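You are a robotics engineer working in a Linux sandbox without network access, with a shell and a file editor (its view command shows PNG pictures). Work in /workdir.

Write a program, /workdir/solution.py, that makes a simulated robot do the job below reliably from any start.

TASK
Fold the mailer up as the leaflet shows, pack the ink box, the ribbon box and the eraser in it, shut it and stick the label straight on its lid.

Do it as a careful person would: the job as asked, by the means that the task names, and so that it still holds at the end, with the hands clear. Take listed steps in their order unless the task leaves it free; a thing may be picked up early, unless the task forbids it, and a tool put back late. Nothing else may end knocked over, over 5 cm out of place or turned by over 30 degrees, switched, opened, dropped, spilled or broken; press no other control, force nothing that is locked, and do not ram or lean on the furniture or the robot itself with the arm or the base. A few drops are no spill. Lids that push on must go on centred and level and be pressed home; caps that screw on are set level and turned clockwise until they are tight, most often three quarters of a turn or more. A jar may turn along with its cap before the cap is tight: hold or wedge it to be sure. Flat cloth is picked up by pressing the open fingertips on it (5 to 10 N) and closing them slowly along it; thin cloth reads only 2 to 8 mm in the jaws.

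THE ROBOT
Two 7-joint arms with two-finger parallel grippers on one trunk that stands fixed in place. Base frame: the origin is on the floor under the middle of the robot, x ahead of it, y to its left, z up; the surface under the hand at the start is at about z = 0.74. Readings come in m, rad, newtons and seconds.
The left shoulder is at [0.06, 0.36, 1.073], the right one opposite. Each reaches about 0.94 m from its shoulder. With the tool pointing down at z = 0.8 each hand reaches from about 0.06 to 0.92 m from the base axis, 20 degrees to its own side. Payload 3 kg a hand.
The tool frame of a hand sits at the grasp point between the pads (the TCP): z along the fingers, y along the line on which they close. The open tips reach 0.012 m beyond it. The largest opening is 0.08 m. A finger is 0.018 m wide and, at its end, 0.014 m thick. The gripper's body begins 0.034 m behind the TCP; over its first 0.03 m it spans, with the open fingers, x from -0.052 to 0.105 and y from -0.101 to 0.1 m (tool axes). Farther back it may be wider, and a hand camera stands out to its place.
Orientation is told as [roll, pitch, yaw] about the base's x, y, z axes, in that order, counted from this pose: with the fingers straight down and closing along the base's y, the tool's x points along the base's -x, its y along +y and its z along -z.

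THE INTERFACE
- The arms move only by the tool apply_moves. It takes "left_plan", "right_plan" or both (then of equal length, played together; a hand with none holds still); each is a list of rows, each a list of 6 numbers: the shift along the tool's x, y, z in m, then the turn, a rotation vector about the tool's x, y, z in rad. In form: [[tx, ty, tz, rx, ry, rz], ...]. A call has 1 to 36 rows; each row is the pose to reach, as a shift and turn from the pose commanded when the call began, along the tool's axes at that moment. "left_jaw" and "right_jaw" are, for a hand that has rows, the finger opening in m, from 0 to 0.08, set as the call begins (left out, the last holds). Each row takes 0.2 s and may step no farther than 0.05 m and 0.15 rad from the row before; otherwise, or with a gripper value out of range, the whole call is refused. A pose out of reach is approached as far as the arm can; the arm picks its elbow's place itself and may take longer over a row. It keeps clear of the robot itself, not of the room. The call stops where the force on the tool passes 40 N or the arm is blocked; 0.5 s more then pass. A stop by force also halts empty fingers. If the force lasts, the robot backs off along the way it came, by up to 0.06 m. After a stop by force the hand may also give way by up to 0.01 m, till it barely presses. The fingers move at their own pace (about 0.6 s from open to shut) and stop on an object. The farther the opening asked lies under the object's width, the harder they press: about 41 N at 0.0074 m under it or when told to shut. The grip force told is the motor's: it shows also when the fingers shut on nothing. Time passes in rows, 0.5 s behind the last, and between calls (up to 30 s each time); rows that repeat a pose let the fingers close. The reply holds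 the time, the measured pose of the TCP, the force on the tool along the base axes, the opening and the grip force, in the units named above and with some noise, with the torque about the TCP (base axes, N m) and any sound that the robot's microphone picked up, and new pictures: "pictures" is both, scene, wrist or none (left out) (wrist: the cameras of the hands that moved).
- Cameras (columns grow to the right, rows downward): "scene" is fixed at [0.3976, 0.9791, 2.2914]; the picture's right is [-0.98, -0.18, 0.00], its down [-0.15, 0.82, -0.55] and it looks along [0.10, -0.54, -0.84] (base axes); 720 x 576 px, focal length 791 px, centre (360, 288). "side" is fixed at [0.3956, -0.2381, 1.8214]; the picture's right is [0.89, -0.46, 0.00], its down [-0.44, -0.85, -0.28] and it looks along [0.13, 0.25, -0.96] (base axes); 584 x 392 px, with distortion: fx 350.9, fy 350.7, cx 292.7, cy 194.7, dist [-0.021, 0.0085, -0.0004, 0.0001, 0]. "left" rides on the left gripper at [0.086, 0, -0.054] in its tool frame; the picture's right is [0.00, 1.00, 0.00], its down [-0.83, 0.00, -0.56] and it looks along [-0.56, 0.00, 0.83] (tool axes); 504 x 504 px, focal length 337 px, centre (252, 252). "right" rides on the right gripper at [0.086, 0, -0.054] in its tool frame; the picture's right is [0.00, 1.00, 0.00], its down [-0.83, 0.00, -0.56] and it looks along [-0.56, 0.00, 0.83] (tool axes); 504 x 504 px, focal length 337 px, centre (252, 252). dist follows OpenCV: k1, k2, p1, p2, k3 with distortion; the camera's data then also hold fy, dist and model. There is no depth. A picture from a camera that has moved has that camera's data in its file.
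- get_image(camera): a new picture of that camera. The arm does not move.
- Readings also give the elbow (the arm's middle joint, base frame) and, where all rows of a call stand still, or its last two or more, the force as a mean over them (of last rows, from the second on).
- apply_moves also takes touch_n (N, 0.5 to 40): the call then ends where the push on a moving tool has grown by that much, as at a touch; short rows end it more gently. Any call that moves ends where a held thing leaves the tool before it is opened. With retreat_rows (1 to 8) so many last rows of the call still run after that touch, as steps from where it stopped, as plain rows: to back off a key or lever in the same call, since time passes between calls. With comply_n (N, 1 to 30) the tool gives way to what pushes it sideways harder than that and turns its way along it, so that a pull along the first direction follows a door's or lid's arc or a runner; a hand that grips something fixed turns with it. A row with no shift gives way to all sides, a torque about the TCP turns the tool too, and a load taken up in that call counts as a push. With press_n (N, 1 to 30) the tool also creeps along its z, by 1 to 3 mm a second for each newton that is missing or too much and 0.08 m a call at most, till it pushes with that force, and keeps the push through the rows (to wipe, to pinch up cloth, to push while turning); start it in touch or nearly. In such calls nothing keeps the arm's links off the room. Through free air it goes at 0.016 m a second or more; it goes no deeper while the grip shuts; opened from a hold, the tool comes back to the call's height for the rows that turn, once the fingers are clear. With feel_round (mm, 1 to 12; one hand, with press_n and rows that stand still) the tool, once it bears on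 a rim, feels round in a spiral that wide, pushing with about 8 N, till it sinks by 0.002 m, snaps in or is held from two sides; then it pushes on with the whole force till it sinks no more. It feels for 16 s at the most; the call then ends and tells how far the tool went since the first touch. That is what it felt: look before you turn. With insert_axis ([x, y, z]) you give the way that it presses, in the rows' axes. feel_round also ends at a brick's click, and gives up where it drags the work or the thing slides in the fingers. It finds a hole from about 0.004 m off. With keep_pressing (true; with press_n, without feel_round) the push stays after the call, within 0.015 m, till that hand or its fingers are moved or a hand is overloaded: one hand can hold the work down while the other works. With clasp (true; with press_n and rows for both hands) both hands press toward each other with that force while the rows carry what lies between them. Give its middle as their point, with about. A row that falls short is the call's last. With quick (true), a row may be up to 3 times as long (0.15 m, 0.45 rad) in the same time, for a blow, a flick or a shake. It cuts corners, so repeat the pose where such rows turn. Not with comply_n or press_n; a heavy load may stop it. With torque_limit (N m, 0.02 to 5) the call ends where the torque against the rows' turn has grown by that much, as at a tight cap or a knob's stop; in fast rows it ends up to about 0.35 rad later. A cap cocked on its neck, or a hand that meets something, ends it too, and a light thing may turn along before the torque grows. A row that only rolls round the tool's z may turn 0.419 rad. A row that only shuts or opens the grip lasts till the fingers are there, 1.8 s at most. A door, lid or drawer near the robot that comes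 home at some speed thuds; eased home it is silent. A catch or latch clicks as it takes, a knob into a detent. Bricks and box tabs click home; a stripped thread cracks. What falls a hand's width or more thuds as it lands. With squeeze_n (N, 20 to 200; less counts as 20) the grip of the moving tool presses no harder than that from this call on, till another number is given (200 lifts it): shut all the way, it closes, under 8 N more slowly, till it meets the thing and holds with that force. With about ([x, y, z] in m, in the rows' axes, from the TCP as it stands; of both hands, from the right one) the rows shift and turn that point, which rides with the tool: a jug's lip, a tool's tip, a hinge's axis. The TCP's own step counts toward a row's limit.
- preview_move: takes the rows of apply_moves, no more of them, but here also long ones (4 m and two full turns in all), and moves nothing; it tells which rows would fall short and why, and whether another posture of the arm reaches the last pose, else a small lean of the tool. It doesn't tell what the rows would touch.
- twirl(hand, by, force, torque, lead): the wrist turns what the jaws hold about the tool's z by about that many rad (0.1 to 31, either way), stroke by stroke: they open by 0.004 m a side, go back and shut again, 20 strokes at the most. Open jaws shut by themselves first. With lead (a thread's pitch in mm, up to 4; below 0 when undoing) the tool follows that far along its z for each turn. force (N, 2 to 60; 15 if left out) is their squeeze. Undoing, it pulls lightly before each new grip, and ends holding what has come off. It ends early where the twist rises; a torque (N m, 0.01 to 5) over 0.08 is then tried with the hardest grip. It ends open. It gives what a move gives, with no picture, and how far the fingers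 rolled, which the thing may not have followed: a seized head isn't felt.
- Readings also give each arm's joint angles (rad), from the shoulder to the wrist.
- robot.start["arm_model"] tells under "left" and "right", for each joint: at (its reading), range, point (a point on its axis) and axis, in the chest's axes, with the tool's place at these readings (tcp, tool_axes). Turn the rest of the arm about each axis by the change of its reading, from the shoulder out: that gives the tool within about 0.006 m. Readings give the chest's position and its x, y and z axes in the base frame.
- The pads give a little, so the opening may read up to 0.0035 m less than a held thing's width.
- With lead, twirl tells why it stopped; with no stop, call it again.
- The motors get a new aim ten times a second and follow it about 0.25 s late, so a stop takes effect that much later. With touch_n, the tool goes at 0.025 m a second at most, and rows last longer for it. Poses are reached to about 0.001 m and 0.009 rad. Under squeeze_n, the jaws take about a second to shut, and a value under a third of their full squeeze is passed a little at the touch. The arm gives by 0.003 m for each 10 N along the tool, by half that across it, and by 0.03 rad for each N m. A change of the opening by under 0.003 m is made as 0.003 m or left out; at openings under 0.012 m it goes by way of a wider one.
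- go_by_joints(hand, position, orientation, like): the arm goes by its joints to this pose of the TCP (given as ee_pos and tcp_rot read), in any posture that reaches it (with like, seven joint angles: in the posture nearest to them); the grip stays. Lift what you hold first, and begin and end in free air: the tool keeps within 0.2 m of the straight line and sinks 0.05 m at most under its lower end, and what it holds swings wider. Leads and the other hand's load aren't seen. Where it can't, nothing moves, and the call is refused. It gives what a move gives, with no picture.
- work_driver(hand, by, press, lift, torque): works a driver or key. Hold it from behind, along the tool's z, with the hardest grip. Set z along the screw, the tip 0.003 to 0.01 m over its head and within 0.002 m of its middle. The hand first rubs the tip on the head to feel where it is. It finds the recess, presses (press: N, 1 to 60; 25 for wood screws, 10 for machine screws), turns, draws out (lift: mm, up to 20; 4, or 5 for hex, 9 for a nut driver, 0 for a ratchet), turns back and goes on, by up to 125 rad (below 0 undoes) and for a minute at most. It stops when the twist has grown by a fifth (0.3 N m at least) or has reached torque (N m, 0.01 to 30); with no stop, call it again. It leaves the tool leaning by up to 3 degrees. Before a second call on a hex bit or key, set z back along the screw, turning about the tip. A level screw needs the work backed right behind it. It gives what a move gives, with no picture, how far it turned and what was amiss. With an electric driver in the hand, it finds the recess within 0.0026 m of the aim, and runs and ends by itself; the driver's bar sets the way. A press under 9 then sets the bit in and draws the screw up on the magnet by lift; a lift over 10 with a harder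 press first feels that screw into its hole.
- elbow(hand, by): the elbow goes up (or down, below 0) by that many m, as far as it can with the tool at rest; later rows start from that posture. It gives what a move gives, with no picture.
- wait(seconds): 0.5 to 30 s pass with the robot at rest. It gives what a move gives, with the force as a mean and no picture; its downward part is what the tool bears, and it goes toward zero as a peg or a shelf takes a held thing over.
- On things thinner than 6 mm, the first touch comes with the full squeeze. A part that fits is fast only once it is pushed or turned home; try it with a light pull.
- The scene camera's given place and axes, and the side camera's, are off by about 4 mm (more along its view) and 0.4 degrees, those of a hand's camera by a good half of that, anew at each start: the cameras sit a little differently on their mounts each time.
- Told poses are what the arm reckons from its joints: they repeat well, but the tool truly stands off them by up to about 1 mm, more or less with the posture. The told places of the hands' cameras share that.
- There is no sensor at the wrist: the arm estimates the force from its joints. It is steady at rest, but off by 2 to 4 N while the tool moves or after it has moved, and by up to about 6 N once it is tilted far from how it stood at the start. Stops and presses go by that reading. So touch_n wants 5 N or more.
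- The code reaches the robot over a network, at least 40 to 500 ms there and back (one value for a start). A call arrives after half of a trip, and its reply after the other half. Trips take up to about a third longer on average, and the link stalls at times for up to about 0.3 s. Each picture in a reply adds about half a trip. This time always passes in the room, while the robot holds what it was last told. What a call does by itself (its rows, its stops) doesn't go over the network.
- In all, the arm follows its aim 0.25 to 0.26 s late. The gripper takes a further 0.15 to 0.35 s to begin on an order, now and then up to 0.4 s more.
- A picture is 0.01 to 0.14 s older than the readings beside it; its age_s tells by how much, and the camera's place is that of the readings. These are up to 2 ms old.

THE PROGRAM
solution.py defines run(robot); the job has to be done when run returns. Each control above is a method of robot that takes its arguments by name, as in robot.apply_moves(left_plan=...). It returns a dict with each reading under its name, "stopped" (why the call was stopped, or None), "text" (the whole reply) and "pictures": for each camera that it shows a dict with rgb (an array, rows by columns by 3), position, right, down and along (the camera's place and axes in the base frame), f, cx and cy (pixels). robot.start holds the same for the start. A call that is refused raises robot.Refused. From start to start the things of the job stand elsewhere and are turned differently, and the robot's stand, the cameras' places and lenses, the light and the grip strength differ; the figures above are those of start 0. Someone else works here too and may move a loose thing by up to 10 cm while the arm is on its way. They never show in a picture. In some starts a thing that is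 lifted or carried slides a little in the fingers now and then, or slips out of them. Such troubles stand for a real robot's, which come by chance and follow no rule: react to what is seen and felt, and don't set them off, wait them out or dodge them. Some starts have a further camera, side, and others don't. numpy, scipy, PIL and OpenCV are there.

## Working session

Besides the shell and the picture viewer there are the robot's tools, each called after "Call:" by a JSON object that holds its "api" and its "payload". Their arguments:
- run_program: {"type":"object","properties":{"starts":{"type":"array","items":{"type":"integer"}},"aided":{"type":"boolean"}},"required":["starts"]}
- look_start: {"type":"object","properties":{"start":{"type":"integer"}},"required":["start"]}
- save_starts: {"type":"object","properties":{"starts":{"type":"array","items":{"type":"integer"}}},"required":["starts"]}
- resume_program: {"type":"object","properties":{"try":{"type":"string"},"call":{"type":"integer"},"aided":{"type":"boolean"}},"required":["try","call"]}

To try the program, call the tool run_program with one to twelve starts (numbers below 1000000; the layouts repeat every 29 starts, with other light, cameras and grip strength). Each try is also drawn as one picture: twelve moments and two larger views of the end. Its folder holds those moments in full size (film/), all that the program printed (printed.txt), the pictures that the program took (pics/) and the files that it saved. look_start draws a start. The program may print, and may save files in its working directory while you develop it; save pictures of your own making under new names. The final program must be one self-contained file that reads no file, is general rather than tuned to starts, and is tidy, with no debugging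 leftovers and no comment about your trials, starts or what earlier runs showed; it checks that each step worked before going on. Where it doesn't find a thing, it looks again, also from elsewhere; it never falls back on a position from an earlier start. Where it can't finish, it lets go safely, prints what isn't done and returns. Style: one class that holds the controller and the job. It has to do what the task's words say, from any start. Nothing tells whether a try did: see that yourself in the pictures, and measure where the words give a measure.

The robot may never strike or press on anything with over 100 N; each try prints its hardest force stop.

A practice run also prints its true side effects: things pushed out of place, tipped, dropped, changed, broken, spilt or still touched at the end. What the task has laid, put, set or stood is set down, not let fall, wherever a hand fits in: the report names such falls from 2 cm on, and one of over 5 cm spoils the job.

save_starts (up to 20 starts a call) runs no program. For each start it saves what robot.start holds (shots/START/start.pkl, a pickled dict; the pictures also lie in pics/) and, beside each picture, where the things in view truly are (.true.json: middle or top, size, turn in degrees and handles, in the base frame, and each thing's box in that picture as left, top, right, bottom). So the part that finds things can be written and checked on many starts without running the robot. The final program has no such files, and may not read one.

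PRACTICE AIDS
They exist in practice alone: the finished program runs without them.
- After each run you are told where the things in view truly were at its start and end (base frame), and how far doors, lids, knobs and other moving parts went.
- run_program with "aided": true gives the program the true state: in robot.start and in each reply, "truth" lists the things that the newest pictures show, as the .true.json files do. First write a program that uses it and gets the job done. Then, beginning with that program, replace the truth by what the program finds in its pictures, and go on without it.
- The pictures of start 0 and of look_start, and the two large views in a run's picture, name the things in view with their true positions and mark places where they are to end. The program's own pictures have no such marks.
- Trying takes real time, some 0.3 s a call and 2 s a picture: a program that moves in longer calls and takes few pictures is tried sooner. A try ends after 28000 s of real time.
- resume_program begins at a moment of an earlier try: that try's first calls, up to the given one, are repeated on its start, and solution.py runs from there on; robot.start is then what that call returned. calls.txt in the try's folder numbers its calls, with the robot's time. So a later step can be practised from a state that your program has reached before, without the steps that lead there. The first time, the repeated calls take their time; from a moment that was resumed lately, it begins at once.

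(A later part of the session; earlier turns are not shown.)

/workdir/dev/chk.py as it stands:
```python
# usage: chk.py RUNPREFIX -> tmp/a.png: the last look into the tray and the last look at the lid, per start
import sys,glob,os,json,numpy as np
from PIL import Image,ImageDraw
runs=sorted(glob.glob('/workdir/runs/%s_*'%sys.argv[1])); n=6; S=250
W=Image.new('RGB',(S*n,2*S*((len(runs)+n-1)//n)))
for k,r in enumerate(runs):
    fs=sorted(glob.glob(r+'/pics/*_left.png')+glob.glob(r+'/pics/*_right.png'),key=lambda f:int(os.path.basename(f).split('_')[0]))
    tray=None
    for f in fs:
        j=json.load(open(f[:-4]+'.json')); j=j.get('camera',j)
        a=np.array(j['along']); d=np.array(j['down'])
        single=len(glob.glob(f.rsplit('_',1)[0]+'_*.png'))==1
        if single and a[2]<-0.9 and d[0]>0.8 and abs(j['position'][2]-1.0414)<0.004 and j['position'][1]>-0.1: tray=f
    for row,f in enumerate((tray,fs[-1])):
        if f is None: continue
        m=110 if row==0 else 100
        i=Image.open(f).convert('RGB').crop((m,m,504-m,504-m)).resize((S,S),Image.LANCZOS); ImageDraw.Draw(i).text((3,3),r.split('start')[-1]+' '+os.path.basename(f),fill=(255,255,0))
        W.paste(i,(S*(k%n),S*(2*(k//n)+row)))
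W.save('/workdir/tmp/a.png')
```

Call:
{"api": "run_program", "payload": {"starts": [466,468,429,431,434,435,441,443,444,445,446,447]}}

```text
start 466: the program ran to its end; ended at 1301 s after 606 calls; force stops 1, the hardest at 40 N; side effects: none; picture: runs/172_start466/film.png
truly, at the start (base frame, m): mailer middle [0.476, 0.051, 0.741], turned 28.0 degrees; ink box middle [0.423, 0.411, 0.749], turned -11.0 degrees; mailer inside top [0.474, 0.054, 0.743], turned 28.0 degrees; ribbon box middle [0.545, 0.335, 0.748], turned 27.0 degrees; eraser middle [0.308, -0.22, 0.748], turned -180.0 degrees; label middle [0.375, -0.295, 0.799], turned -88.0 degrees; mailer right lid wing middle [0.491, 0.239, 0.741], turned to 0.0 degrees (shut 90.0, open 0.0); label feeder middle [0.413, -0.294, 0.775], turned -88.0 degrees; mailer right back ear middle [0.537, 0.173, 0.741], turned to 0.0 degrees (shut 90.0, open 0.0); mailer lid middle [0.4, 0.19, 0.741], turned to -0.0 degrees (shut 90.0, open 0.0); mailer tuck flap middle [0.365, 0.256, 0.741], turned to -0.0 degrees (shut 90.0, open 0.0); mailer front wall middle [0.514, -0.019, 0.741], turned to 0.0 degrees (shut 90.0, open 0.0); mailer left front ear middle [0.414, -0.072, 0.741], turned to -0.0 degrees (shut 90.0, open 0.0); mailer back wall middle [0.438, 0.121, 0.741], turned to -0.0 degrees (shut 90.0, open 0.0); mailer right outer wall middle [0.583, 0.109, 0.741], turned to -0.0 degrees (shut 90.0, open 0.0); mailer right wall top middle [0.611, 0.124, 0.741], turned to -0.0 degrees (shut 90.0, open 0.0)
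truly, at the end (base frame, m): mailer middle [0.397, 0.104, 0.741], turned -84.0 degrees; mailer inside top [0.401, 0.104, 0.743], turned -84.0 degrees; ribbon box middle [0.403, 0.06, 0.751], turned 5.0 degrees; eraser middle [0.403, 0.1, 0.751], turned 6.0 degrees; label middle [0.402, 0.082, 0.798], turned -84.0 degrees; label feeder middle [0.413, -0.294, 0.775], turned -88.0 degrees; mailer left wall top middle [0.389, 0.194, 0.799], turned to 87.9 degrees (shut 90.0, open 0.0); mailer left back ear middle [0.417, 0.196, 0.768], turned to 89.4 degrees (shut 90.0, open 0.0); mailer left outer wall middle [0.388, 0.197, 0.77], turned to 89.5 degrees (shut 90.0, open 0.0); mailer left inner wall middle [0.389, 0.19, 0.771], turned to 91.4 degrees (shut 90.0, open 0.0); mailer left lid wing middle [0.391, 0.181, 0.776], turned to 103.2 degrees (shut 90.0, open 0.0); mailer left front ear middle [0.359, 0.191, 0.769], turned to 89.4 degrees (shut 90.0, open 0.0)
truly, parts that move: mailer right lid wing turns from 90 (shut) to 0 (open) degrees: 0 at the start, -0.5 to 172 on the way, 92.5 at the end; mailer right back ear turns from 90 (shut) to 0 (open) degrees: 0 at the start, -0.9 to 148.3 on the way, 89.4 at the end; mailer lid turns from 90 (shut) to 0 (open) degrees: -0 at the start, -57.4 to 91.5 on the way, 91.5 at the end; mailer tuck flap turns from 90 (shut) to 0 (open) degrees: -0 at the start, -2.5 to 112.3 on the way, 88 at the end; mailer front wall turns from 90 (shut) to 0 (open) degrees: 0 at the start, 0 to 150.3 on the way, 89.3 at the end; mailer left front ear turns from 90 (shut) to 0 (open) degrees: -0 at the start, -31.8 to 149.3 on the way, 89.4 at the end; mailer back wall turns from 90 (shut) to 0 (open) degrees: -0 at the start, -0 to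 91.3 on the way, 91.2 at the end; mailer right outer wall turns from 90 (shut) to 0 (open) degrees: -0 at the start, -0 to 90.5 on the way, 89.5 at the end
trouble: the eraser was not caught
done

start 468: the program ran to its end; ended at 1495 s after 617 calls; force stops 0; side effects: none; picture: runs/172_start468/film.png
truly, at the start (base frame, m): mailer middle [0.413, -0.049, 0.741], turned 19.0 degrees; ink box middle [0.362, 0.313, 0.749], turned -81.0 degrees; mailer inside top [0.412, -0.045, 0.743], turned 19.0 degrees; ribbon box middle [0.539, 0.192, 0.748], turned 159.0 degrees; eraser middle [0.341, -0.247, 0.748], turned -28.0 degrees; label middle [0.38, -0.369, 0.799], turned -82.0 degrees; mailer right lid wing middle [0.458, 0.135, 0.741], turned to 0.0 degrees (shut 90.0, open 0.0); mailer right back ear middle [0.494, 0.062, 0.741], turned to 0.0 degrees (shut 90.0, open 0.0); mailer right inner wall middle [0.588, 0.012, 0.741], turned to -0.0 degrees (shut 90.0, open 0.0); mailer tuck flap middle [0.337, 0.171, 0.741], turned to -0.0 degrees (shut 90.0, open 0.0); mailer right wall top middle [0.559, 0.001, 0.741], turned to -0.0 degrees (shut 90.0, open 0.0); mailer lid middle [0.361, 0.101, 0.741], turned to -0.0 degrees (shut 90.0, open 0.0); mailer right outer wall middle [0.529, -0.009, 0.741], turned to -0.0 degrees (shut 90.0, open 0.0); label feeder middle [0.417, -0.364, 0.775], turned -82.0 degrees; mailer back wall middle [0.387, 0.027, 0.741], turned to -0.0 degrees (shut 90.0, open 0.0); mailer right front ear middle [0.545, -0.086, 0.741], turned to -0.0 degrees (shut 90.0, open 0.0)
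truly, at the end (base frame, m): mailer middle [0.388, 0.027, 0.741], turned -85.0 degrees; ink box middle [0.389, 0.068, 0.752], turned 5.0 degrees; mailer inside top [0.392, 0.027, 0.743], turned -85.0 degrees; ribbon box middle [0.394, -0.015, 0.751], turned -176.0 degrees; eraser middle [0.397, 0.026, 0.751], turned 5.0 degrees; label middle [0.391, 0.007, 0.798], turned -85.0 degrees; label feeder middle [0.417, -0.364, 0.775], turned -82.0 degrees; mailer left wall top middle [0.38, 0.117, 0.799], turned to 88.1 degrees (shut 90.0, open 0.0); mailer left back ear middle [0.408, 0.119, 0.768], turned to 89.4 degrees (shut 90.0, open 0.0); mailer left outer wall middle [0.38, 0.12, 0.77], turned to 89.5 degrees (shut 90.0, open 0.0); mailer right wall top middle [0.396, -0.063, 0.799], turned to 87.7 degrees (shut 90.0, open 0.0); mailer left inner wall middle [0.38, 0.113, 0.771], turned to 91.2 degrees (shut 90.0, open 0.0); mailer left lid wing middle [0.382, 0.104, 0.776], turned to 103.2 degrees (shut 90.0, open 0.0); mailer left front ear middle [0.351, 0.114, 0.769], turned to 89.4 degrees (shut 90.0, open 0.0); mailer right outer wall middle [0.396, -0.066, 0.77], turned to 89.5 degrees (shut 90.0, open 0.0); mailer right back ear middle [0.424, -0.06, 0.768], turned to 89.4 degrees (shut 90.0, open 0.0)
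truly, parts that move: mailer right lid wing turns from 90 (shut) to 0 (open) degrees: 0 at the start, -0.4 to 172 on the way, 92.4 at the end; mailer right back ear turns from 90 (shut) to 0 (open) degrees: 0 at the start, -0.2 to 149 on the way, 89.4 at the end; mailer right inner wall turns from 90 (shut) to 0 (open) degrees: -0 at the start, -0.1 to 154.6 on the way, 91.5 at the end; mailer tuck flap turns from 90 (shut) to 0 (open) degrees: -0 at the start, -2.7 to 112.2 on the way, 88 at the end; mailer right wall top turns from 90 (shut) to 0 (open) degrees: -0 at the start, -1.6 to 90.3 on the way, 87.7 at the end; mailer lid turns from 90 (shut) to 0 (open) degrees: -0 at the start, -58.5 to 91.5 on the way, 91.5 at the end; mailer right outer wall turns from 90 (shut) to 0 (open) degrees: -0 at the start, -0 to 90.5 on the way, 89.5 at the end; mailer back wall turns from 90 (shut) to 0 (open) degrees: -0 at the start, -0 to 91.3 on the way, 91.2 at the end
trouble: the ribbon box was not caught
done

start 429: the program ran to its end; ended at 1462 s after 618 calls; force stops 0; side effects: none; picture: runs/172_start429/film.png
truly, at the start (base frame, m): mailer middle [0.483, 0.024, 0.741], turned -17.0 degrees; ink box middle [0.526, 0.38, 0.749], turned -5.0 degrees; mailer inside top [0.484, 0.028, 0.743], turned -17.0 degrees; ribbon box middle [0.393, 0.361, 0.748], turned 154.0 degrees; eraser middle [0.435, -0.188, 0.748], turned 58.0 degrees; label middle [0.545, -0.193, 0.799], turned -108.0 degrees; label feeder middle [0.581, -0.205, 0.775], turned -108.0 degrees; mailer right inner wall middle [0.66, -0.029, 0.741], turned to -0.0 degrees (shut 90.0, open 0.0); mailer right front ear middle [0.568, -0.084, 0.741], turned to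 -0.0 degrees (shut 90.0, open 0.0); mailer right wall top middle [0.63, -0.021, 0.741], turned to -0.0 degrees (shut 90.0, open 0.0); mailer right outer wall middle [0.599, -0.011, 0.741], turned to -0.0 degrees (shut 90.0, open 0.0); mailer tuck flap middle [0.55, 0.247, 0.741], turned to -0.0 degrees (shut 90.0, open 0.0); mailer right back ear middle [0.613, 0.067, 0.741], turned to 0.0 degrees (shut 90.0, open 0.0); mailer lid middle [0.528, 0.176, 0.741], turned to -0.0 degrees (shut 90.0, open 0.0); mailer front wall middle [0.46, -0.052, 0.741], turned to 0.0 degrees (shut 90.0, open 0.0); leaflet middle [0.893, 0.084, 0.873], turned -106.0 degrees
truly, at the end (base frame, m): mailer middle [0.478, 0.163, 0.741], turned -89.0 degrees; ink box middle [0.48, 0.204, 0.752], turned 1.0 degrees; mailer inside top [0.482, 0.163, 0.743], turned -89.0 degrees; ribbon box middle [0.479, 0.119, 0.751], turned 179.0 degrees; eraser middle [0.487, 0.159, 0.751], turned 1.0 degrees; label middle [0.48, 0.144, 0.798], turned -89.0 degrees; label feeder middle [0.581, -0.205, 0.775], turned -108.0 degrees; mailer left wall top middle [0.477, 0.253, 0.799], turned to 88.2 degrees (shut 90.0, open 0.0); mailer left outer wall middle [0.477, 0.256, 0.77], turned to 89.5 degrees (shut 90.0, open 0.0); mailer left back ear middle [0.506, 0.253, 0.768], turned to 89.4 degrees (shut 90.0, open 0.0); mailer left inner wall middle [0.477, 0.249, 0.771], turned to 91.1 degrees (shut 90.0, open 0.0); mailer left front ear middle [0.448, 0.252, 0.769], turned to 89.4 degrees (shut 90.0, open 0.0); mailer left lid wing middle [0.478, 0.24, 0.776], turned to 103.2 degrees (shut 90.0, open 0.0)
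truly, parts that move: mailer right inner wall turns from 90 (shut) to 0 (open) degrees: -0 at the start, -0.1 to 154.6 on the way, 92.8 at the end; mailer right front ear turns from 90 (shut) to 0 (open) degrees: -0 at the start, -34.6 to 147.7 on the way, 89.4 at the end; mailer right wall top turns from 90 (shut) to 0 (open) degrees: -0 at the start, -1.6 to 89.5 on the way, 86.4 at the end; mailer right outer wall turns from 90 (shut) to 0 (open) degrees: -0 at the start, -0.1 to 90.4 on the way, 89.5 at the end; mailer tuck flap turns from 90 (shut) to 0 (open) degrees: -0 at the start, -2.5 to 112.7 on the way, 88 at the end; mailer right back ear turns from 90 (shut) to 0 (open) degrees: 0 at the start, -0.8 to 147.9 on the way, 89.4 at the end; mailer lid turns from 90 (shut) to 0 (open) degrees: -0 at the start, -57.7 to 91.5 on the way, 91.5 at the end; mailer front wall turns from 90 (shut) to 0 (open) degrees: 0 at the start, 0 to 151 on the way, 89.3 at the end
trouble: the ribbon box was not caught
done

start 431: the program ran to its end; ended at 1314 s after 603 calls; force stops 0; side effects: none; picture: runs/172_start431/film.png
truly, at the start (base frame, m): mailer middle [0.55, -0.055, 0.741], turned 163.0 degrees; ink box middle [0.445, 0.159, 0.749], turned -66.0 degrees; mailer inside top [0.549, -0.059, 0.743], turned 163.0 degrees; ribbon box middle [0.535, 0.203, 0.748], turned 79.0 degrees; eraser middle [0.4, -0.314, 0.748], turned 125.0 degrees; label middle [0.593, -0.371, 0.799], turned -55.0 degrees; mailer front wall middle [0.574, 0.021, 0.741], turned to 0.0 degrees (shut 90.0, open 0.0); label feeder middle [0.623, -0.349, 0.775], turned -55.0 degrees; mailer left front ear middle [0.681, -0.013, 0.741], turned to -0.0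 degrees (shut 90.0, open 0.0); leaflet middle [0.914, 0.041, 0.873], turned -98.0 degrees; mailer tuck flap middle [0.481, -0.277, 0.741], turned to -0.0 degrees (shut 90.0, open 0.0); mailer left lid wing middle [0.601, -0.237, 0.741], turned to 0.0 degrees (shut 90.0, open 0.0); mailer right front ear middle [0.466, 0.054, 0.741], turned to -0.0 degrees (shut 90.0, open 0.0); mailer lid middle [0.503, -0.206, 0.741], turned to -0.0 degrees (shut 90.0, open 0.0); mailer left outer wall middle [0.667, -0.091, 0.741], turned to -0.0 degrees (shut 90.0, open 0.0); mailer left wall top middle [0.697, -0.101, 0.741], turned to -0.0 degrees (shut 90.0, open 0.0)
truly, at the end (base frame, m): mailer middle [0.487, 0.038, 0.741], turned -86.0 degrees; ink box middle [0.487, 0.079, 0.752], turned 3.0 degrees; mailer inside top [0.491, 0.038, 0.743], turned -86.0 degrees; ribbon box middle [0.49, -0.006, 0.751], turned -178.0 degrees; eraser middle [0.493, 0.037, 0.751], turned -176.0 degrees; label middle [0.49, 0.016, 0.798], turned -86.0 degrees; label feeder middle [0.623, -0.349, 0.775], turned -55.0 degrees; mailer left wall top middle [0.482, 0.128, 0.799], turned to 87.4 degrees (shut 90.0, open 0.0); mailer left outer wall middle [0.482, 0.131, 0.77], turned to 89.5 degrees (shut 90.0, open 0.0); mailer left back ear middle [0.51, 0.129, 0.768], turned to 89.4 degrees (shut 90.0, open 0.0); mailer left inner wall middle [0.482, 0.124, 0.771], turned to 91.8 degrees (shut 90.0, open 0.0); mailer left front ear middle [0.452, 0.126, 0.769], turned to 89.4 degrees (shut 90.0, open 0.0); mailer left lid wing middle [0.484, 0.115, 0.776], turned to 103.2 degrees (shut 90.0, open 0.0); mailer right wall top middle [0.493, -0.053, 0.799], turned to 86.9 degrees (shut 90.0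, open 0.0); mailer right outer wall middle [0.493, -0.056, 0.77], turned to 89.5 degrees (shut 90.0, open 0.0); mailer right front ear middle [0.464, -0.054, 0.769], turned to 89.4 degrees (shut 90.0, open 0.0)
truly, parts that move: mailer front wall turns from 90 (shut) to 0 (open) degrees: 0 at the start, 0 to 154.2 on the way, 89.3 at the end; mailer left front ear turns from 90 (shut) to 0 (open) degrees: -0 at the start, -46.3 to 148.3 on the way, 89.4 at the end; mailer tuck flap turns from 90 (shut) to 0 (open) degrees: -0 at the start, -2.7 to 112.7 on the way, 88 at the end; mailer left lid wing turns from 90 (shut) to 0 (open) degrees: 0 at the start, 0 to 172 on the way, 103.2 at the end; mailer right front ear turns from 90 (shut) to 0 (open) degrees: -0 at the start, -46.3 to 145.2 on the way, 89.4 at the end; mailer lid turns from 90 (shut) to 0 (open) degrees: -0 at the start, -57.9 to 91.5 on the way, 91.5 at the end; mailer left outer wall turns from 90 (shut) to 0 (open) degrees: -0 at the start, -0 to 90.5 on the way, 89.5 at the end; mailer left wall top turns from 90 (shut) to 0 (open) degrees: -0 at the start, -0.5 to 89.6 on the way, 87.4 at the end
trouble: the ribbon box was not caught
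done

start 434: the program ran to its end; ended at 1258 s after 587 calls; force stops 0; side effects: none; picture: runs/172_start434/film.png
truly, at the start (base frame, m): mailer middle [0.46, 0.002, 0.741], turned -123.0 degrees; ink box middle [0.401, 0.281, 0.749], turned -74.0 degrees; mailer inside top [0.463, 0.0, 0.743], turned -123.0 degrees; ribbon box middle [0.541, 0.272, 0.748], turned 31.0 degrees; eraser middle [0.403, -0.277, 0.748], turned 147.0 degrees; label middle [0.573, -0.256, 0.799], turned -122.0 degrees; mailer right lid wing middle [0.536, -0.171, 0.741], turned to 0.0 degrees (shut 90.0, open 0.0); mailer right back ear middle [0.464, -0.135, 0.741], turned to 0.0 degrees (shut 90.0, open 0.0); label feeder middle [0.605, -0.276, 0.775], turned -122.0 degrees; mailer right wall top middle [0.375, -0.126, 0.741], turned to -0.0 degrees (shut 90.0, open 0.0); mailer right outer wall middle [0.393, -0.1, 0.741], turned to -0.0 degrees (shut 90.0, open 0.0); mailer right inner wall middle [0.358, -0.152, 0.741], turned to -0.0 degrees (shut 90.0, open 0.0); mailer lid middle [0.592, -0.085, 0.741], turned to -0.0 degrees (shut 90.0, open 0.0); mailer back wall middle [0.527, -0.042, 0.741], turned to -0.0 degrees (shut 90.0, open 0.0); mailer tuck flap middle [0.655, -0.126, 0.741], turned to -0.0 degrees (shut 90.0, open 0.0); mailer right front ear middle [0.332, -0.048, 0.741], turned to -0.0 degrees (shut 90.0, open 0.0)
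truly, at the end (base frame, m): mailer middle [0.479, 0.097, 0.741], turned -86.0 degrees; ink box middle [0.478, 0.137, 0.752], turned 5.0 degrees; mailer inside top [0.483, 0.097, 0.743], turned -86.0 degrees; ribbon box middle [0.484, 0.054, 0.751], turned 3.0 degrees; eraser middle [0.488, 0.092, 0.751], turned -176.0 degrees; label middle [0.481, 0.078, 0.798], turned -85.0 degrees; label feeder middle [0.605, -0.275, 0.775], turned -122.0 degrees; mailer left wall top middle [0.473, 0.187, 0.799], turned to 87.3 degrees (shut 90.0, open 0.0); mailer left outer wall middle [0.472, 0.19, 0.77], turned to 89.5 degrees (shut 90.0, open 0.0); mailer left back ear middle [0.501, 0.189, 0.768], turned to 89.4 degrees (shut 90.0, open 0.0); mailer left inner wall middle [0.473, 0.183, 0.771], turned to 92.0 degrees (shut 90.0, open 0.0); mailer left front ear middle [0.443, 0.185, 0.769], turned to 89.4 degrees (shut 90.0, open 0.0); mailer left lid wing middle [0.475, 0.174, 0.776], turned to 103.3 degrees (shut 90.0, open 0.0)
truly, parts that move: mailer right lid wing turns from 90 (shut) to 0 (open) degrees: 0 at the start, -0.3 to 172 on the way, 92.6 at the end; mailer right back ear turns from 90 (shut) to 0 (open) degrees: 0 at the start, -1 to 145.8 on the way, 89.4 at the end; mailer right wall top turns from 90 (shut) to 0 (open) degrees: -0 at the start, -1.5 to 89.8 on the way, 86.7 at the end; mailer right outer wall turns from 90 (shut) to 0 (open) degrees: -0 at the start, -0 to 90.4 on the way, 89.5 at the end; mailer right inner wall turns from 90 (shut) to 0 (open) degrees: -0 at the start, -0.1 to 154.6 on the way, 92.5 at the end; mailer lid turns from 90 (shut) to 0 (open) degrees: -0 at the start, -57.6 to 91.5 on the way, 91.5 at the end; mailer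 back wall turns from 90 (shut) to 0 (open) degrees: -0 at the start, -0 to 91.3 on the way, 91.2 at the end; mailer tuck flap turns from 90 (shut) to 0 (open) degrees: -0 at the start, -2.6 to 114 on the way, 88 at the end
done

start 435: the program ran to its end; ended at 1289 s after 532 calls; force stops 0; side effects: none; picture: runs/172_start435/film.png
truly, at the start (base frame, m): mailer middle [0.45, -0.005, 0.741], turned -80.0 degrees; ink box middle [0.532, 0.395, 0.749], turned -47.0 degrees; mailer inside top [0.454, -0.004, 0.743], turned -80.0 degrees; ribbon box middle [0.711, 0.155, 0.748], turned -104.0 degrees; eraser middle [0.529, -0.412, 0.748], turned 136.0 degrees; label middle [0.637, -0.274, 0.799], turned -115.0 degrees; label feeder middle [0.671, -0.29, 0.775], turned -115.0 degrees; mailer left lid wing middle [0.59, 0.123, 0.741], turned to 0.0 degrees (shut 90.0, open 0.0); mailer left back ear middle [0.509, 0.119, 0.741], turned to 0.0 degrees (shut 90.0, open 0.0); mailer left inner wall middle [0.42, 0.177, 0.741], turned to -0.0 degrees (shut 90.0, open 0.0); mailer left wall top middle [0.425, 0.147, 0.741], turned to -0.0 degrees (shut 90.0, open 0.0); mailer left outer wall middle [0.43, 0.116, 0.741], turned to -0.0 degrees (shut 90.0, open 0.0); mailer right inner wall middle [0.481, -0.187, 0.741], turned to -0.0 degrees (shut 90.0, open 0.0); mailer lid middle [0.607, 0.021, 0.741], turned to -0.0 degrees (shut 90.0, open 0.0); mailer tuck flap middle [0.68, 0.034, 0.741], turned to -0.0 degrees (shut 90.0, open 0.0); mailer right wall top middle [0.476, -0.157, 0.741], turned to -0.0 degrees (shut 90.0, open 0.0)
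truly, at the end (base frame, m): mailer middle [0.505, 0.063, 0.741], turned -86.0 degrees; ink box middle [0.506, 0.104, 0.752], turned 3.0 degrees; mailer inside top [0.509, 0.063, 0.743], turned -86.0 degrees; ribbon box middle [0.509, 0.019, 0.751], turned 3.0 degrees; eraser middle [0.509, 0.062, 0.751], turned -177.0 degrees; label middle [0.505, 0.042, 0.798], turned -86.0 degrees; label feeder middle [0.671, -0.29, 0.775], turned -115.0 degrees; mailer left wall top middle [0.499, 0.153, 0.799], turned to 87.0 degrees (shut 90.0, open 0.0); mailer left outer wall middle [0.498, 0.156, 0.77], turned to 89.5 degrees (shut 90.0, open 0.0); mailer left inner wall middle [0.499, 0.149, 0.771], turned to 92.3 degrees (shut 90.0, open 0.0); mailer left front ear middle [0.469, 0.151, 0.769], turned to 89.4 degrees (shut 90.0, open 0.0); mailer left back ear middle [0.527, 0.155, 0.768], turned to 89.4 degrees (shut 90.0, open 0.0); mailer left lid wing middle [0.5, 0.14, 0.776], turned to 103.2 degrees (shut 90.0, open 0.0); mailer right wall top middle [0.511, -0.027, 0.799], turned to 86.5 degrees (shut 90.0, open 0.0); mailer right outer wall middle [0.511, -0.031, 0.77], turned to 89.5 degrees (shut 90.0, open 0.0)
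truly, parts that move: mailer left lid wing turns from 90 (shut) to 0 (open) degrees: 0 at the start, 0 to 172 on the way, 103.2 at the end; mailer left back ear turns from 90 (shut) to 0 (open) degrees: 0 at the start, -1.3 to 148.4 on the way, 89.4 at the end; mailer left inner wall turns from 90 (shut) to 0 (open) degrees: -0 at the start, -0 to 154.6 on the way, 92.3 at the end; mailer left wall top turns from 90 (shut) to 0 (open) degrees: -0 at the start, -1.6 to 89.7 on the way, 87 at the end; mailer left outer wall turns from 90 (shut) to 0 (open) degrees: -0 at the start, -0.1 to 90.5 on the way, 89.5 at the end; mailer right inner wall turns from 90 (shut) to 0 (open) degrees: -0 at the start, -0.1 to 154.5 on the way, 92.8 at the end; mailer lid turns from 90 (shut) to 0 (open) degrees: -0 at the start, -57.7 to 91.5 on the way, 91.5 at the end; mailer tuck flap turns from 90 (shut) to 0 (open) degrees: -0 at the start, -2.6 to 113.5 on the way, 88 at the end
done

start 441: the program ran to its end; ended at 1173 s after 546 calls; force stops 0; side effects: none; picture: runs/172_start441/film.png
truly, at the start (base frame, m): mailer middle [0.475, -0.048, 0.741], turned -80.0 degrees; ink box middle [0.675, 0.277, 0.749], turned 176.0 degrees; mailer inside top [0.479, -0.047, 0.743], turned -80.0 degrees; ribbon box middle [0.636, 0.173, 0.748], turned -150.0 degrees; eraser middle [0.39, -0.411, 0.748], turned -149.0 degrees; label middle [0.484, -0.345, 0.799], turned -122.0 degrees; mailer left lid wing middle [0.613, 0.082, 0.741], turned to 0.0 degrees (shut 90.0, open 0.0); label feeder middle [0.515, -0.365, 0.775], turned -122.0 degrees; mailer left back ear middle [0.532, 0.077, 0.741], turned to 0.0 degrees (shut 90.0, open 0.0); mailer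 right inner wall middle [0.509, -0.229, 0.741], turned to -0.0 degrees (shut 90.0, open 0.0); mailer right wall top middle [0.503, -0.199, 0.741], turned to -0.0 degrees (shut 90.0, open 0.0); mailer lid middle [0.631, -0.019, 0.741], turned to -0.0 degrees (shut 90.0, open 0.0); mailer left inner wall middle [0.442, 0.134, 0.741], turned to -0.0 degrees (shut 90.0, open 0.0); mailer left wall top middle [0.447, 0.104, 0.741], turned to -0.0 degrees (shut 90.0, open 0.0); mailer left outer wall middle [0.453, 0.072, 0.741], turned to -0.0 degrees (shut 90.0, open 0.0); mailer tuck flap middle [0.704, -0.005, 0.741], turned to -0.0 degrees (shut 90.0, open 0.0)
truly, at the end (base frame, m): mailer middle [0.499, 0.188, 0.741], turned -87.0 degrees; ink box middle [0.506, 0.228, 0.752], turned -177.0 degrees; mailer inside top [0.503, 0.188, 0.743], turned -87.0 degrees; ribbon box middle [0.506, 0.144, 0.751], turned -177.0 degrees; eraser middle [0.505, 0.186, 0.751], turned -176.0 degrees; label middle [0.502, 0.168, 0.798], turned -87.0 degrees; label feeder middle [0.515, -0.365, 0.775], turned -122.0 degrees; mailer left wall top middle [0.495, 0.278, 0.799], turned to 87.5 degrees (shut 90.0, open 0.0); mailer left outer wall middle [0.495, 0.282, 0.77], turned to 89.5 degrees (shut 90.0, open 0.0); mailer left front ear middle [0.466, 0.277, 0.769], turned to 89.4 degrees (shut 90.0, open 0.0); mailer left inner wall middle [0.495, 0.275, 0.771], turned to 91.8 degrees (shut 90.0, open 0.0); mailer left back ear middle [0.524, 0.28, 0.768], turned to 89.4 degrees (shut 90.0, open 0.0); mailer left lid wing middle [0.497, 0.266, 0.776], turned to 103.2 degrees (shut 90.0, open 0.0)
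truly, parts that move: mailer left lid wing turns from 90 (shut) to 0 (open) degrees: 0 at the start, 0 to 172 on the way, 103.2 at the end; mailer left back ear turns from 90 (shut) to 0 (open) degrees: 0 at the start, -1.3 to 147.6 on the way, 89.4 at the end; mailer right inner wall turns from 90 (shut) to 0 (open) degrees: -0 at the start, -0.1 to 154.6 on the way, 92.9 at the end; mailer right wall top turns from 90 (shut) to 0 (open) degrees: -0 at the start, -1.5 to 89.4 on the way, 86.4 at the end; mailer lid turns from 90 (shut) to 0 (open) degrees: -0 at the start, -57.9 to 91.5 on the way, 91.5 at the end; mailer left inner wall turns from 90 (shut) to 0 (open) degrees: -0 at the start, -0 to 154.5 on the way, 91.8 at the end; mailer left wall top turns from 90 (shut) to 0 (open) degrees: -0 at the start, -1.6 to 89.8 on the way, 87.5 at the end; mailer left outer wall turns from 90 (shut) to 0 (open) degrees: -0 at the start, -0 to 90.5 on the way, 89.5 at the end
done

start 443: the program ran to its end; ended at 1391 s after 593 calls; force stops 0; side effects: none; picture: runs/172_start443/film.png
truly, at the start (base frame, m): mailer middle [0.5, -0.031, 0.741], turned 10.0 degrees; ink box middle [0.366, 0.261, 0.749], turned -153.0 degrees; mailer inside top [0.499, -0.027, 0.743], turned 10.0 degrees; ribbon box middle [0.604, 0.253, 0.748], turned 99.0 degrees; eraser middle [0.397, -0.195, 0.748], turned -88.0 degrees; label middle [0.631, -0.239, 0.799], turned -61.0 degrees; mailer tuck flap middle [0.459, 0.199, 0.741], turned to -0.0 degrees (shut 90.0, open 0.0); mailer lid middle [0.472, 0.125, 0.741], turned to -0.0 degrees (shut 90.0, open 0.0); mailer right lid wing middle [0.573, 0.144, 0.741], turned to 0.0 degrees (shut 90.0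, open 0.0); mailer left lid wing middle [0.371, 0.108, 0.741], turned to 0.0 degrees (shut 90.0, open 0.0); mailer back wall middle [0.486, 0.048, 0.741], turned to -0.0 degrees (shut 90.0, open 0.0); label feeder middle [0.664, -0.221, 0.775], turned -61.0 degrees; mailer right back ear middle [0.597, 0.066, 0.741], turned to 0.0 degrees (shut 90.0, open 0.0); mailer front wall middle [0.513, -0.109, 0.741], turned to 0.0 degrees (shut 90.0, open 0.0); mailer left front ear middle [0.402, -0.128, 0.741], turned to -0.0 degrees (shut 90.0, open 0.0); mailer left back ear middle [0.375, 0.027, 0.741], turned to 0.0 degrees (shut 90.0, open 0.0)
truly, at the end (base frame, m): mailer middle [0.463, 0.109, 0.741], turned -88.0 degrees; ink box middle [0.466, 0.151, 0.752], turned -178.0 degrees; mailer inside top [0.467, 0.109, 0.743], turned -88.0 degrees; ribbon box middle [0.466, 0.065, 0.751], turned -178.0 degrees; eraser middle [0.47, 0.105, 0.751], turned -178.0 degrees; label middle [0.464, 0.09, 0.798], turned -88.0 degrees; label feeder middle [0.664, -0.221, 0.775], turned -61.0 degrees; mailer left wall top middle [0.46, 0.199, 0.799], turned to 87.9 degrees (shut 90.0, open 0.0); mailer left outer wall middle [0.46, 0.203, 0.77], turned to 89.5 degrees (shut 90.0, open 0.0); mailer left back ear middle [0.488, 0.2, 0.768], turned to 89.4 degrees (shut 90.0, open 0.0); mailer left inner wall middle [0.46, 0.195, 0.771], turned to 91.3 degrees (shut 90.0, open 0.0); mailer left front ear middle [0.43, 0.198, 0.769], turned to 89.4 degrees (shut 90.0, open 0.0); mailer left lid wing middle [0.461, 0.186, 0.776], turned to 103.2 degrees (shut 90.0, open 0.0)
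truly, parts that move: mailer tuck flap turns from 90 (shut) to 0 (open) degrees: -0 at the start, -2.7 to 112.6 on the way, 88 at the end; mailer lid turns from 90 (shut) to 0 (open) degrees: -0 at the start, -58 to 91.5 on the way, 91.5 at the end; mailer right lid wing turns from 90 (shut) to 0 (open) degrees: 0 at the start, -0.2 to 172 on the way, 92.6 at the end; mailer left lid wing turns from 90 (shut) to 0 (open) degrees: 0 at the start, 0 to 172 on the way, 103.2 at the end; mailer back wall turns from 90 (shut) to 0 (open) degrees: -0 at the start, -0 to 91.2 on the way, 91.2 at the end; mailer right back ear turns from 90 (shut) to 0 (open) degrees: 0 at the start, -1.4 to 147.1 on the way, 89.4 at the end; mailer front wall turns from 90 (shut) to 0 (open) degrees: 0 at the start, 0 to 154.2 on the way, 89.3 at the end; mailer left front ear turns from 90 (shut) to 0 (open) degrees: -0 at the start, -46.6 to 146.7 on the way, 89.4 at the end
done

start 444: the program ran to its end; ended at 1147 s after 555 calls; force stops 1, the hardest at 40 N; side effects: none; picture: runs/172_start444/film.png
truly, at the start (base frame, m): mailer middle [0.421, 0.105, 0.741], turned -119.0 degrees; ink box middle [0.37, 0.336, 0.749], turned -69.0 degrees; mailer inside top [0.424, 0.103, 0.743], turned -119.0 degrees; ribbon box middle [0.674, 0.222, 0.748], turned 102.0 degrees; eraser middle [0.395, -0.314, 0.748], turned -136.0 degrees; label middle [0.545, -0.302, 0.799], turned -92.0 degrees; mailer right lid wing middle [0.509, -0.062, 0.741], turned to 0.0 degrees (shut 90.0, open 0.0); mailer right back ear middle [0.434, -0.031, 0.741], turned to 0.0 degrees (shut 90.0, open 0.0); mailer lid middle [0.559, 0.028, 0.741], turned to -0.0 degrees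 (shut 90.0, open 0.0); mailer left front ear middle [0.407, 0.242, 0.741], turned to -0.0 degrees (shut 90.0, open 0.0); mailer left wall top middle [0.496, 0.239, 0.741], turned to -0.0 degrees (shut 90.0, open 0.0); mailer tuck flap middle [0.624, -0.009, 0.741], turned to -0.0 degrees (shut 90.0, open 0.0); label feeder middle [0.583, -0.304, 0.775], turned -92.0 degrees; mailer left inner wall middle [0.511, 0.266, 0.741], turned to -0.0 degrees (shut 90.0, open 0.0); mailer left outer wall middle [0.48, 0.212, 0.741], turned to -0.0 degrees (shut 90.0, open 0.0); mailer right wall top middle [0.345, -0.029, 0.741], turned to -0.0 degrees (shut 90.0, open 0.0)
truly, at the end (base frame, m): mailer middle [0.481, 0.068, 0.741], turned -86.0 degrees; ink box middle [0.482, 0.109, 0.752], turned 4.0 degrees; mailer inside top [0.485, 0.069, 0.743], turned -86.0 degrees; ribbon box middle [0.484, 0.024, 0.751], turned -175.0 degrees; eraser middle [0.487, 0.063, 0.751], turned -176.0 degrees; label middle [0.484, 0.047, 0.798], turned -86.0 degrees; label feeder middle [0.583, -0.304, 0.775], turned -92.0 degrees; mailer left wall top middle [0.475, 0.158, 0.799], turned to 87.2 degrees (shut 90.0, open 0.0); mailer left outer wall middle [0.475, 0.162, 0.77], turned to 89.5 degrees (shut 90.0, open 0.0); mailer left back ear middle [0.503, 0.16, 0.768], turned to 89.4 degrees (shut 90.0, open 0.0); mailer left inner wall middle [0.475, 0.154, 0.771], turned to 92.0 degrees (shut 90.0, open 0.0); mailer left front ear middle [0.446, 0.156, 0.769], turned to 89.4 degrees (shut 90.0, open 0.0); mailer left lid wing middle [0.477, 0.145, 0.776], turned to 103.3 degrees (shut 90.0, open 0.0); mailer right wall top middle [0.487, -0.022, 0.799], turned to 86.9 degrees (shut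 90.0, open 0.0)
truly, parts that move: mailer right lid wing turns from 90 (shut) to 0 (open) degrees: 0 at the start, -0.1 to 172 on the way, 92.4 at the end; mailer right back ear turns from 90 (shut) to 0 (open) degrees: 0 at the start, -2.5 to 145.8 on the way, 89.4 at the end; mailer lid turns from 90 (shut) to 0 (open) degrees: -0 at the start, -57.6 to 91.5 on the way, 91.5 at the end; mailer left front ear turns from 90 (shut) to 0 (open) degrees: -0 at the start, -32 to 149.1 on the way, 89.4 at the end; mailer left wall top turns from 90 (shut) to 0 (open) degrees: -0 at the start, -1.6 to 89.6 on the way, 87.2 at the end; mailer tuck flap turns from 90 (shut) to 0 (open) degrees: -0 at the start, -2.5 to 113.3 on the way, 88 at the end; mailer left inner wall turns from 90 (shut) to 0 (open) degrees: -0 at the start, -0 to 154.6 on the way, 92 at the end; mailer left outer wall turns from 90 (shut) to 0 (open) degrees: -0 at the start, -0 to 90.5 on the way, 89.5 at the end
done

start 445: the program ran to its end; ended at 1179 s after 548 calls; force stops 0; side effects: none; picture: runs/172_start445/film.png
truly, at the start (base frame, m): mailer middle [0.545, 0.076, 0.741], turned 171.0 degrees; ink box middle [0.402, 0.272, 0.749], turned -20.0 degrees; mailer inside top [0.544, 0.072, 0.743], turned 171.0 degrees; ribbon box middle [0.539, 0.277, 0.748], turned -94.0 degrees; eraser middle [0.421, -0.369, 0.748], turned 63.0 degrees; label middle [0.693, -0.199, 0.799], turned -120.0 degrees; mailer front wall middle [0.558, 0.155, 0.741], turned to 0.0 degrees (shut 90.0, open 0.0); mailer right front ear middle [0.447, 0.172, 0.741], turned to -0.0 degrees (shut 90.0, open 0.0); mailer right outer wall middle [0.424, 0.096, 0.741], turned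 to -0.0 degrees (shut 90.0, open 0.0); mailer right wall top middle [0.393, 0.101, 0.741], turned to -0.0 degrees (shut 90.0, open 0.0); mailer left front ear middle [0.668, 0.135, 0.741], turned to -0.0 degrees (shut 90.0, open 0.0); mailer right inner wall middle [0.362, 0.106, 0.741], turned to -0.0 degrees (shut 90.0, open 0.0); mailer tuck flap middle [0.507, -0.154, 0.741], turned to -0.0 degrees (shut 90.0, open 0.0); mailer back wall middle [0.532, -0.003, 0.741], turned to -0.0 degrees (shut 90.0, open 0.0); mailer left outer wall middle [0.665, 0.056, 0.741], turned to -0.0 degrees (shut 90.0, open 0.0); mailer right back ear middle [0.421, 0.017, 0.741], turned to 0.0 degrees (shut 90.0, open 0.0)
truly, at the end (base frame, m): mailer middle [0.5, 0.094, 0.741], turned -86.0 degrees; ink box middle [0.499, 0.135, 0.752], turned 4.0 degrees; mailer inside top [0.504, 0.095, 0.743], turned -86.0 degrees; ribbon box middle [0.505, 0.052, 0.751], turned 2.0 degrees; label middle [0.501, 0.074, 0.798], turned -87.0 degrees; mailer left wall top middle [0.495, 0.185, 0.799], turned to 87.6 degrees (shut 90.0, open 0.0); mailer left outer wall middle [0.495, 0.188, 0.77], turned to 89.5 degrees (shut 90.0, open 0.0); mailer left inner wall middle [0.495, 0.181, 0.771], turned to 91.6 degrees (shut 90.0, open 0.0); mailer left front ear middle [0.465, 0.183, 0.769], turned to 89.4 degrees (shut 90.0, open 0.0); mailer left back ear middle [0.523, 0.186, 0.768], turned to 89.4 degrees (shut 90.0, open 0.0); mailer left lid wing middle [0.497, 0.172, 0.776], turned to 103.2 degrees (shut 90.0, open 0.0); label feeder middle [0.726, -0.218, 0.775], turned -120.0 degrees
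truly, parts that move: mailer front wall turns from 90 (shut) to 0 (open) degrees: 0 at the start, 0 to 150.9 on the way, 89.3 at the end; mailer right front ear turns from 90 (shut) to 0 (open) degrees: -0 at the start, -34.3 to 146.6 on the way, 89.4 at the end; mailer right outer wall turns from 90 (shut) to 0 (open) degrees: -0 at the start, -0 to 90.5 on the way, 89.5 at the end; mailer right wall top turns from 90 (shut) to 0 (open) degrees: -0 at the start, -0.6 to 89.9 on the way, 87.2 at the end; mailer left front ear turns from 90 (shut) to 0 (open) degrees: -0 at the start, -34.3 to 145.1 on the way, 89.4 at the end; mailer right inner wall turns from 90 (shut) to 0 (open) degrees: -0 at the start, -0.1 to 154.5 on the way, 92.1 at the end; mailer tuck flap turns from 90 (shut) to 0 (open) degrees: -0 at the start, -2.7 to 112.8 on the way, 88 at the end; mailer back wall turns from 90 (shut) to 0 (open) degrees: -0 at the start, -0 to 91.2 on the way, 91.2 at the end
done

start 446: the program ran to its end; ended at 1283 s after 624 calls; force stops 0; side effects: none; picture: runs/172_start446/film.png
truly, at the start (base frame, m): mailer middle [0.528, -0.016, 0.741], turned 81.0 degrees; ink box middle [0.431, 0.269, 0.749], turned -32.0 degrees; mailer inside top [0.524, -0.016, 0.743], turned 81.0 degrees; ribbon box middle [0.548, 0.263, 0.748], turned -162.0 degrees; eraser middle [0.477, -0.301, 0.748], turned -165.0 degrees; label middle [0.698, -0.284, 0.799], turned -116.0 degrees; label feeder middle [0.732, -0.301, 0.775], turned -116.0 degrees; mailer left inner wall middle [0.498, -0.199, 0.741], turned to -0.0 degrees (shut 90.0, open 0.0); mailer left wall top middle [0.503, -0.168, 0.741], turned to -0.0 degrees (shut 90.0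, open 0.0); mailer left front ear middle [0.587, -0.14, 0.741], turned to -0.0 degrees (shut 90.0, open 0.0); mailer left outer wall middle [0.508, -0.137, 0.741], turned to -0.0 degrees (shut 90.0, open 0.0); mailer right inner wall middle [0.558, 0.166, 0.741], turned to -0.0 degrees (shut 90.0, open 0.0); mailer right wall top middle [0.553, 0.136, 0.741], turned to -0.0 degrees (shut 90.0, open 0.0); mailer right outer wall middle [0.548, 0.104, 0.741], turned to -0.0 degrees (shut 90.0, open 0.0); mailer right back ear middle [0.469, 0.107, 0.741], turned to 0.0 degrees (shut 90.0, open 0.0); mailer left back ear middle [0.432, -0.114, 0.741], turned to 0.0 degrees (shut 90.0, open 0.0)
truly, at the end (base frame, m): mailer middle [0.503, 0.036, 0.741], turned -86.0 degrees; ink box middle [0.503, 0.077, 0.752], turned 4.0 degrees; mailer inside top [0.507, 0.036, 0.743], turned -86.0 degrees; ribbon box middle [0.508, -0.006, 0.751], turned -177.0 degrees; eraser middle [0.511, 0.034, 0.751], turned -176.0 degrees; label middle [0.504, 0.016, 0.798], turned -85.0 degrees; mailer left wall top middle [0.497, 0.126, 0.799], turned to 87.0 degrees (shut 90.0, open 0.0); label feeder middle [0.732, -0.301, 0.775], turned -115.0 degrees; mailer left outer wall middle [0.497, 0.129, 0.77], turned to 89.5 degrees (shut 90.0, open 0.0); mailer left inner wall middle [0.497, 0.122, 0.771], turned to 92.3 degrees (shut 90.0, open 0.0); mailer left back ear middle [0.525, 0.128, 0.768], turned to 89.4 degrees (shut 90.0, open 0.0); mailer left front ear middle [0.468, 0.124, 0.769], turned to 89.4 degrees (shut 90.0, open 0.0); mailer left lid wing middle [0.499, 0.113, 0.776], turned to 103.3 degrees (shut 90.0, open 0.0); mailer right wall top middle [0.51, -0.054, 0.799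], turned to 86.7 degrees (shut 90.0, open 0.0); mailer right outer wall middle [0.51, -0.057, 0.77], turned to 89.5 degrees (shut 90.0, open 0.0); mailer right front ear middle [0.481, -0.056, 0.769], turned to 89.4 degrees (shut 90.0, open 0.0)
truly, parts that move: mailer left inner wall turns from 90 (shut) to 0 (open) degrees: -0 at the start, -0.1 to 154.6 on the way, 92.3 at the end; mailer left wall top turns from 90 (shut) to 0 (open) degrees: -0 at the start, -1.7 to 90.4 on the way, 87 at the end; mailer left front ear turns from 90 (shut) to 0 (open) degrees: -0 at the start, -43.5 to 146.6 on the way, 89.4 at the end; mailer left outer wall turns from 90 (shut) to 0 (open) degrees: -0 at the start, -0.1 to 90.3 on the way, 89.5 at the end; mailer right inner wall turns from 90 (shut) to 0 (open) degrees: -0 at the start, -0.1 to 154.5 on the way, 92.6 at the end; mailer right wall top turns from 90 (shut) to 0 (open) degrees: -0 at the start, -0.6 to 89.9 on the way, 86.7 at the end; mailer right outer wall turns from 90 (shut) to 0 (open) degrees: -0 at the start, -0.1 to 90.4 on the way, 89.5 at the end; mailer right back ear turns from 90 (shut) to 0 (open) degrees: 0 at the start, -1.7 to 145.1 on the way, 89.4 at the end
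trouble: the ink box has slipped out
done

start 447: the program ran to its end; ended at 1438 s after 584 calls; force stops 0; side effects: none; picture: runs/172_start447/film.png
truly, at the start (base frame, m): mailer middle [0.553, 0.06, 0.741], turned 76.0 degrees; ink box middle [0.443, 0.409, 0.749], turned 161.0 degrees; mailer inside top [0.549, 0.061, 0.743], turned 76.0 degrees; ribbon box middle [0.489, 0.311, 0.748], turned -142.0 degrees; eraser middle [0.404, -0.229, 0.748], turned -19.0 degrees; label middle [0.5, -0.293, 0.799], turned -63.0 degrees; mailer right inner wall middle [0.597, 0.239, 0.741], turned to -0.0 degrees (shut 90.0, open 0.0); mailer right wall top middle [0.59, 0.209, 0.741], turned to -0.0 degrees (shut 90.0, open 0.0); mailer right outer wall middle [0.582, 0.178, 0.741], turned to -0.0 degrees (shut 90.0, open 0.0); mailer right back ear middle [0.504, 0.188, 0.741], turned to 0.0 degrees (shut 90.0, open 0.0); mailer right front ear middle [0.656, 0.15, 0.741], turned to -0.0 degrees (shut 90.0, open 0.0); mailer right lid wing middle [0.423, 0.198, 0.741], turned to 0.0 degrees (shut 90.0, open 0.0); mailer left inner wall middle [0.508, -0.119, 0.741], turned to -0.0 degrees (shut 90.0, open 0.0); mailer left wall top middle [0.516, -0.089, 0.741], turned to -0.0 degrees (shut 90.0, open 0.0); label feeder middle [0.533, -0.276, 0.775], turned -63.0 degrees; mailer left outer wall middle [0.523, -0.058, 0.741], turned to -0.0 degrees (shut 90.0, open 0.0)
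truly, at the end (base frame, m): mailer middle [0.478, 0.105, 0.741], turned -85.0 degrees; ink box middle [0.476, 0.146, 0.752], turned -175.0 degrees; mailer inside top [0.482, 0.105, 0.743], turned -85.0 degrees; ribbon box middle [0.481, 0.062, 0.751], turned -176.0 degrees; eraser middle [0.486, 0.101, 0.751], turned 5.0 degrees; label middle [0.481, 0.085, 0.798], turned -85.0 degrees; label feeder middle [0.534, -0.276, 0.775], turned -63.0 degrees; mailer left wall top middle [0.47, 0.195, 0.799], turned to 87.5 degrees (shut 90.0, open 0.0); mailer left outer wall middle [0.47, 0.198, 0.77], turned to 89.5 degrees (shut 90.0, open 0.0); mailer left back ear middle [0.499, 0.197, 0.768], turned to 89.4 degrees (shut 90.0, open 0.0); mailer left inner wall middle [0.471, 0.191, 0.771], turned to 91.8 degrees (shut 90.0, open 0.0); mailer left front ear middle [0.441, 0.192, 0.769], turned to 89.4 degrees (shut 90.0, open 0.0); mailer left lid wing middle [0.472, 0.182, 0.776], turned to 103.2 degrees (shut 90.0, open 0.0)
truly, parts that move: mailer right inner wall turns from 90 (shut) to 0 (open) degrees: -0 at the start, -0.1 to 154.5 on the way, 92.4 at the end; mailer right wall top turns from 90 (shut) to 0 (open) degrees: -0 at the start, -0.6 to 90.1 on the way, 86.9 at the end; mailer right outer wall turns from 90 (shut) to 0 (open) degrees: -0 at the start, -0.1 to 90.5 on the way, 89.5 at the end; mailer right back ear turns from 90 (shut) to 0 (open) degrees: 0 at the start, -1.2 to 146.9 on the way, 89.4 at the end; mailer right front ear turns from 90 (shut) to 0 (open) degrees: -0 at the start, -35.4 to 145.9 on the way, 89.4 at the end; mailer right lid wing turns from 90 (shut) to 0 (open) degrees: 0 at the start, -0.4 to 172 on the way, 93.6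 at the end; mailer left inner wall turns from 90 (shut) to 0 (open) degrees: -0 at the start, -0 to 154.5 on the way, 91.8 at the end; mailer left wall top turns from 90 (shut) to 0 (open) degrees: -0 at the start, -1.6 to 89.8 on the way, 87.5 at the end
done
```

```bash
cd /workdir; python3 dev/chk.py 172; for s in 466 444; do grep -n -i "stop" runs/172_start$s/calls.txt | grep -i -v "touch" | head -5; done; head -5 runs/172_start466/calls.txt
```

```text
1 1.7 s apply_moves
2 2.9 s apply_moves
3 4.5 s apply_moves
4 5.8 s apply_moves
5 6.6 s apply_moves
```

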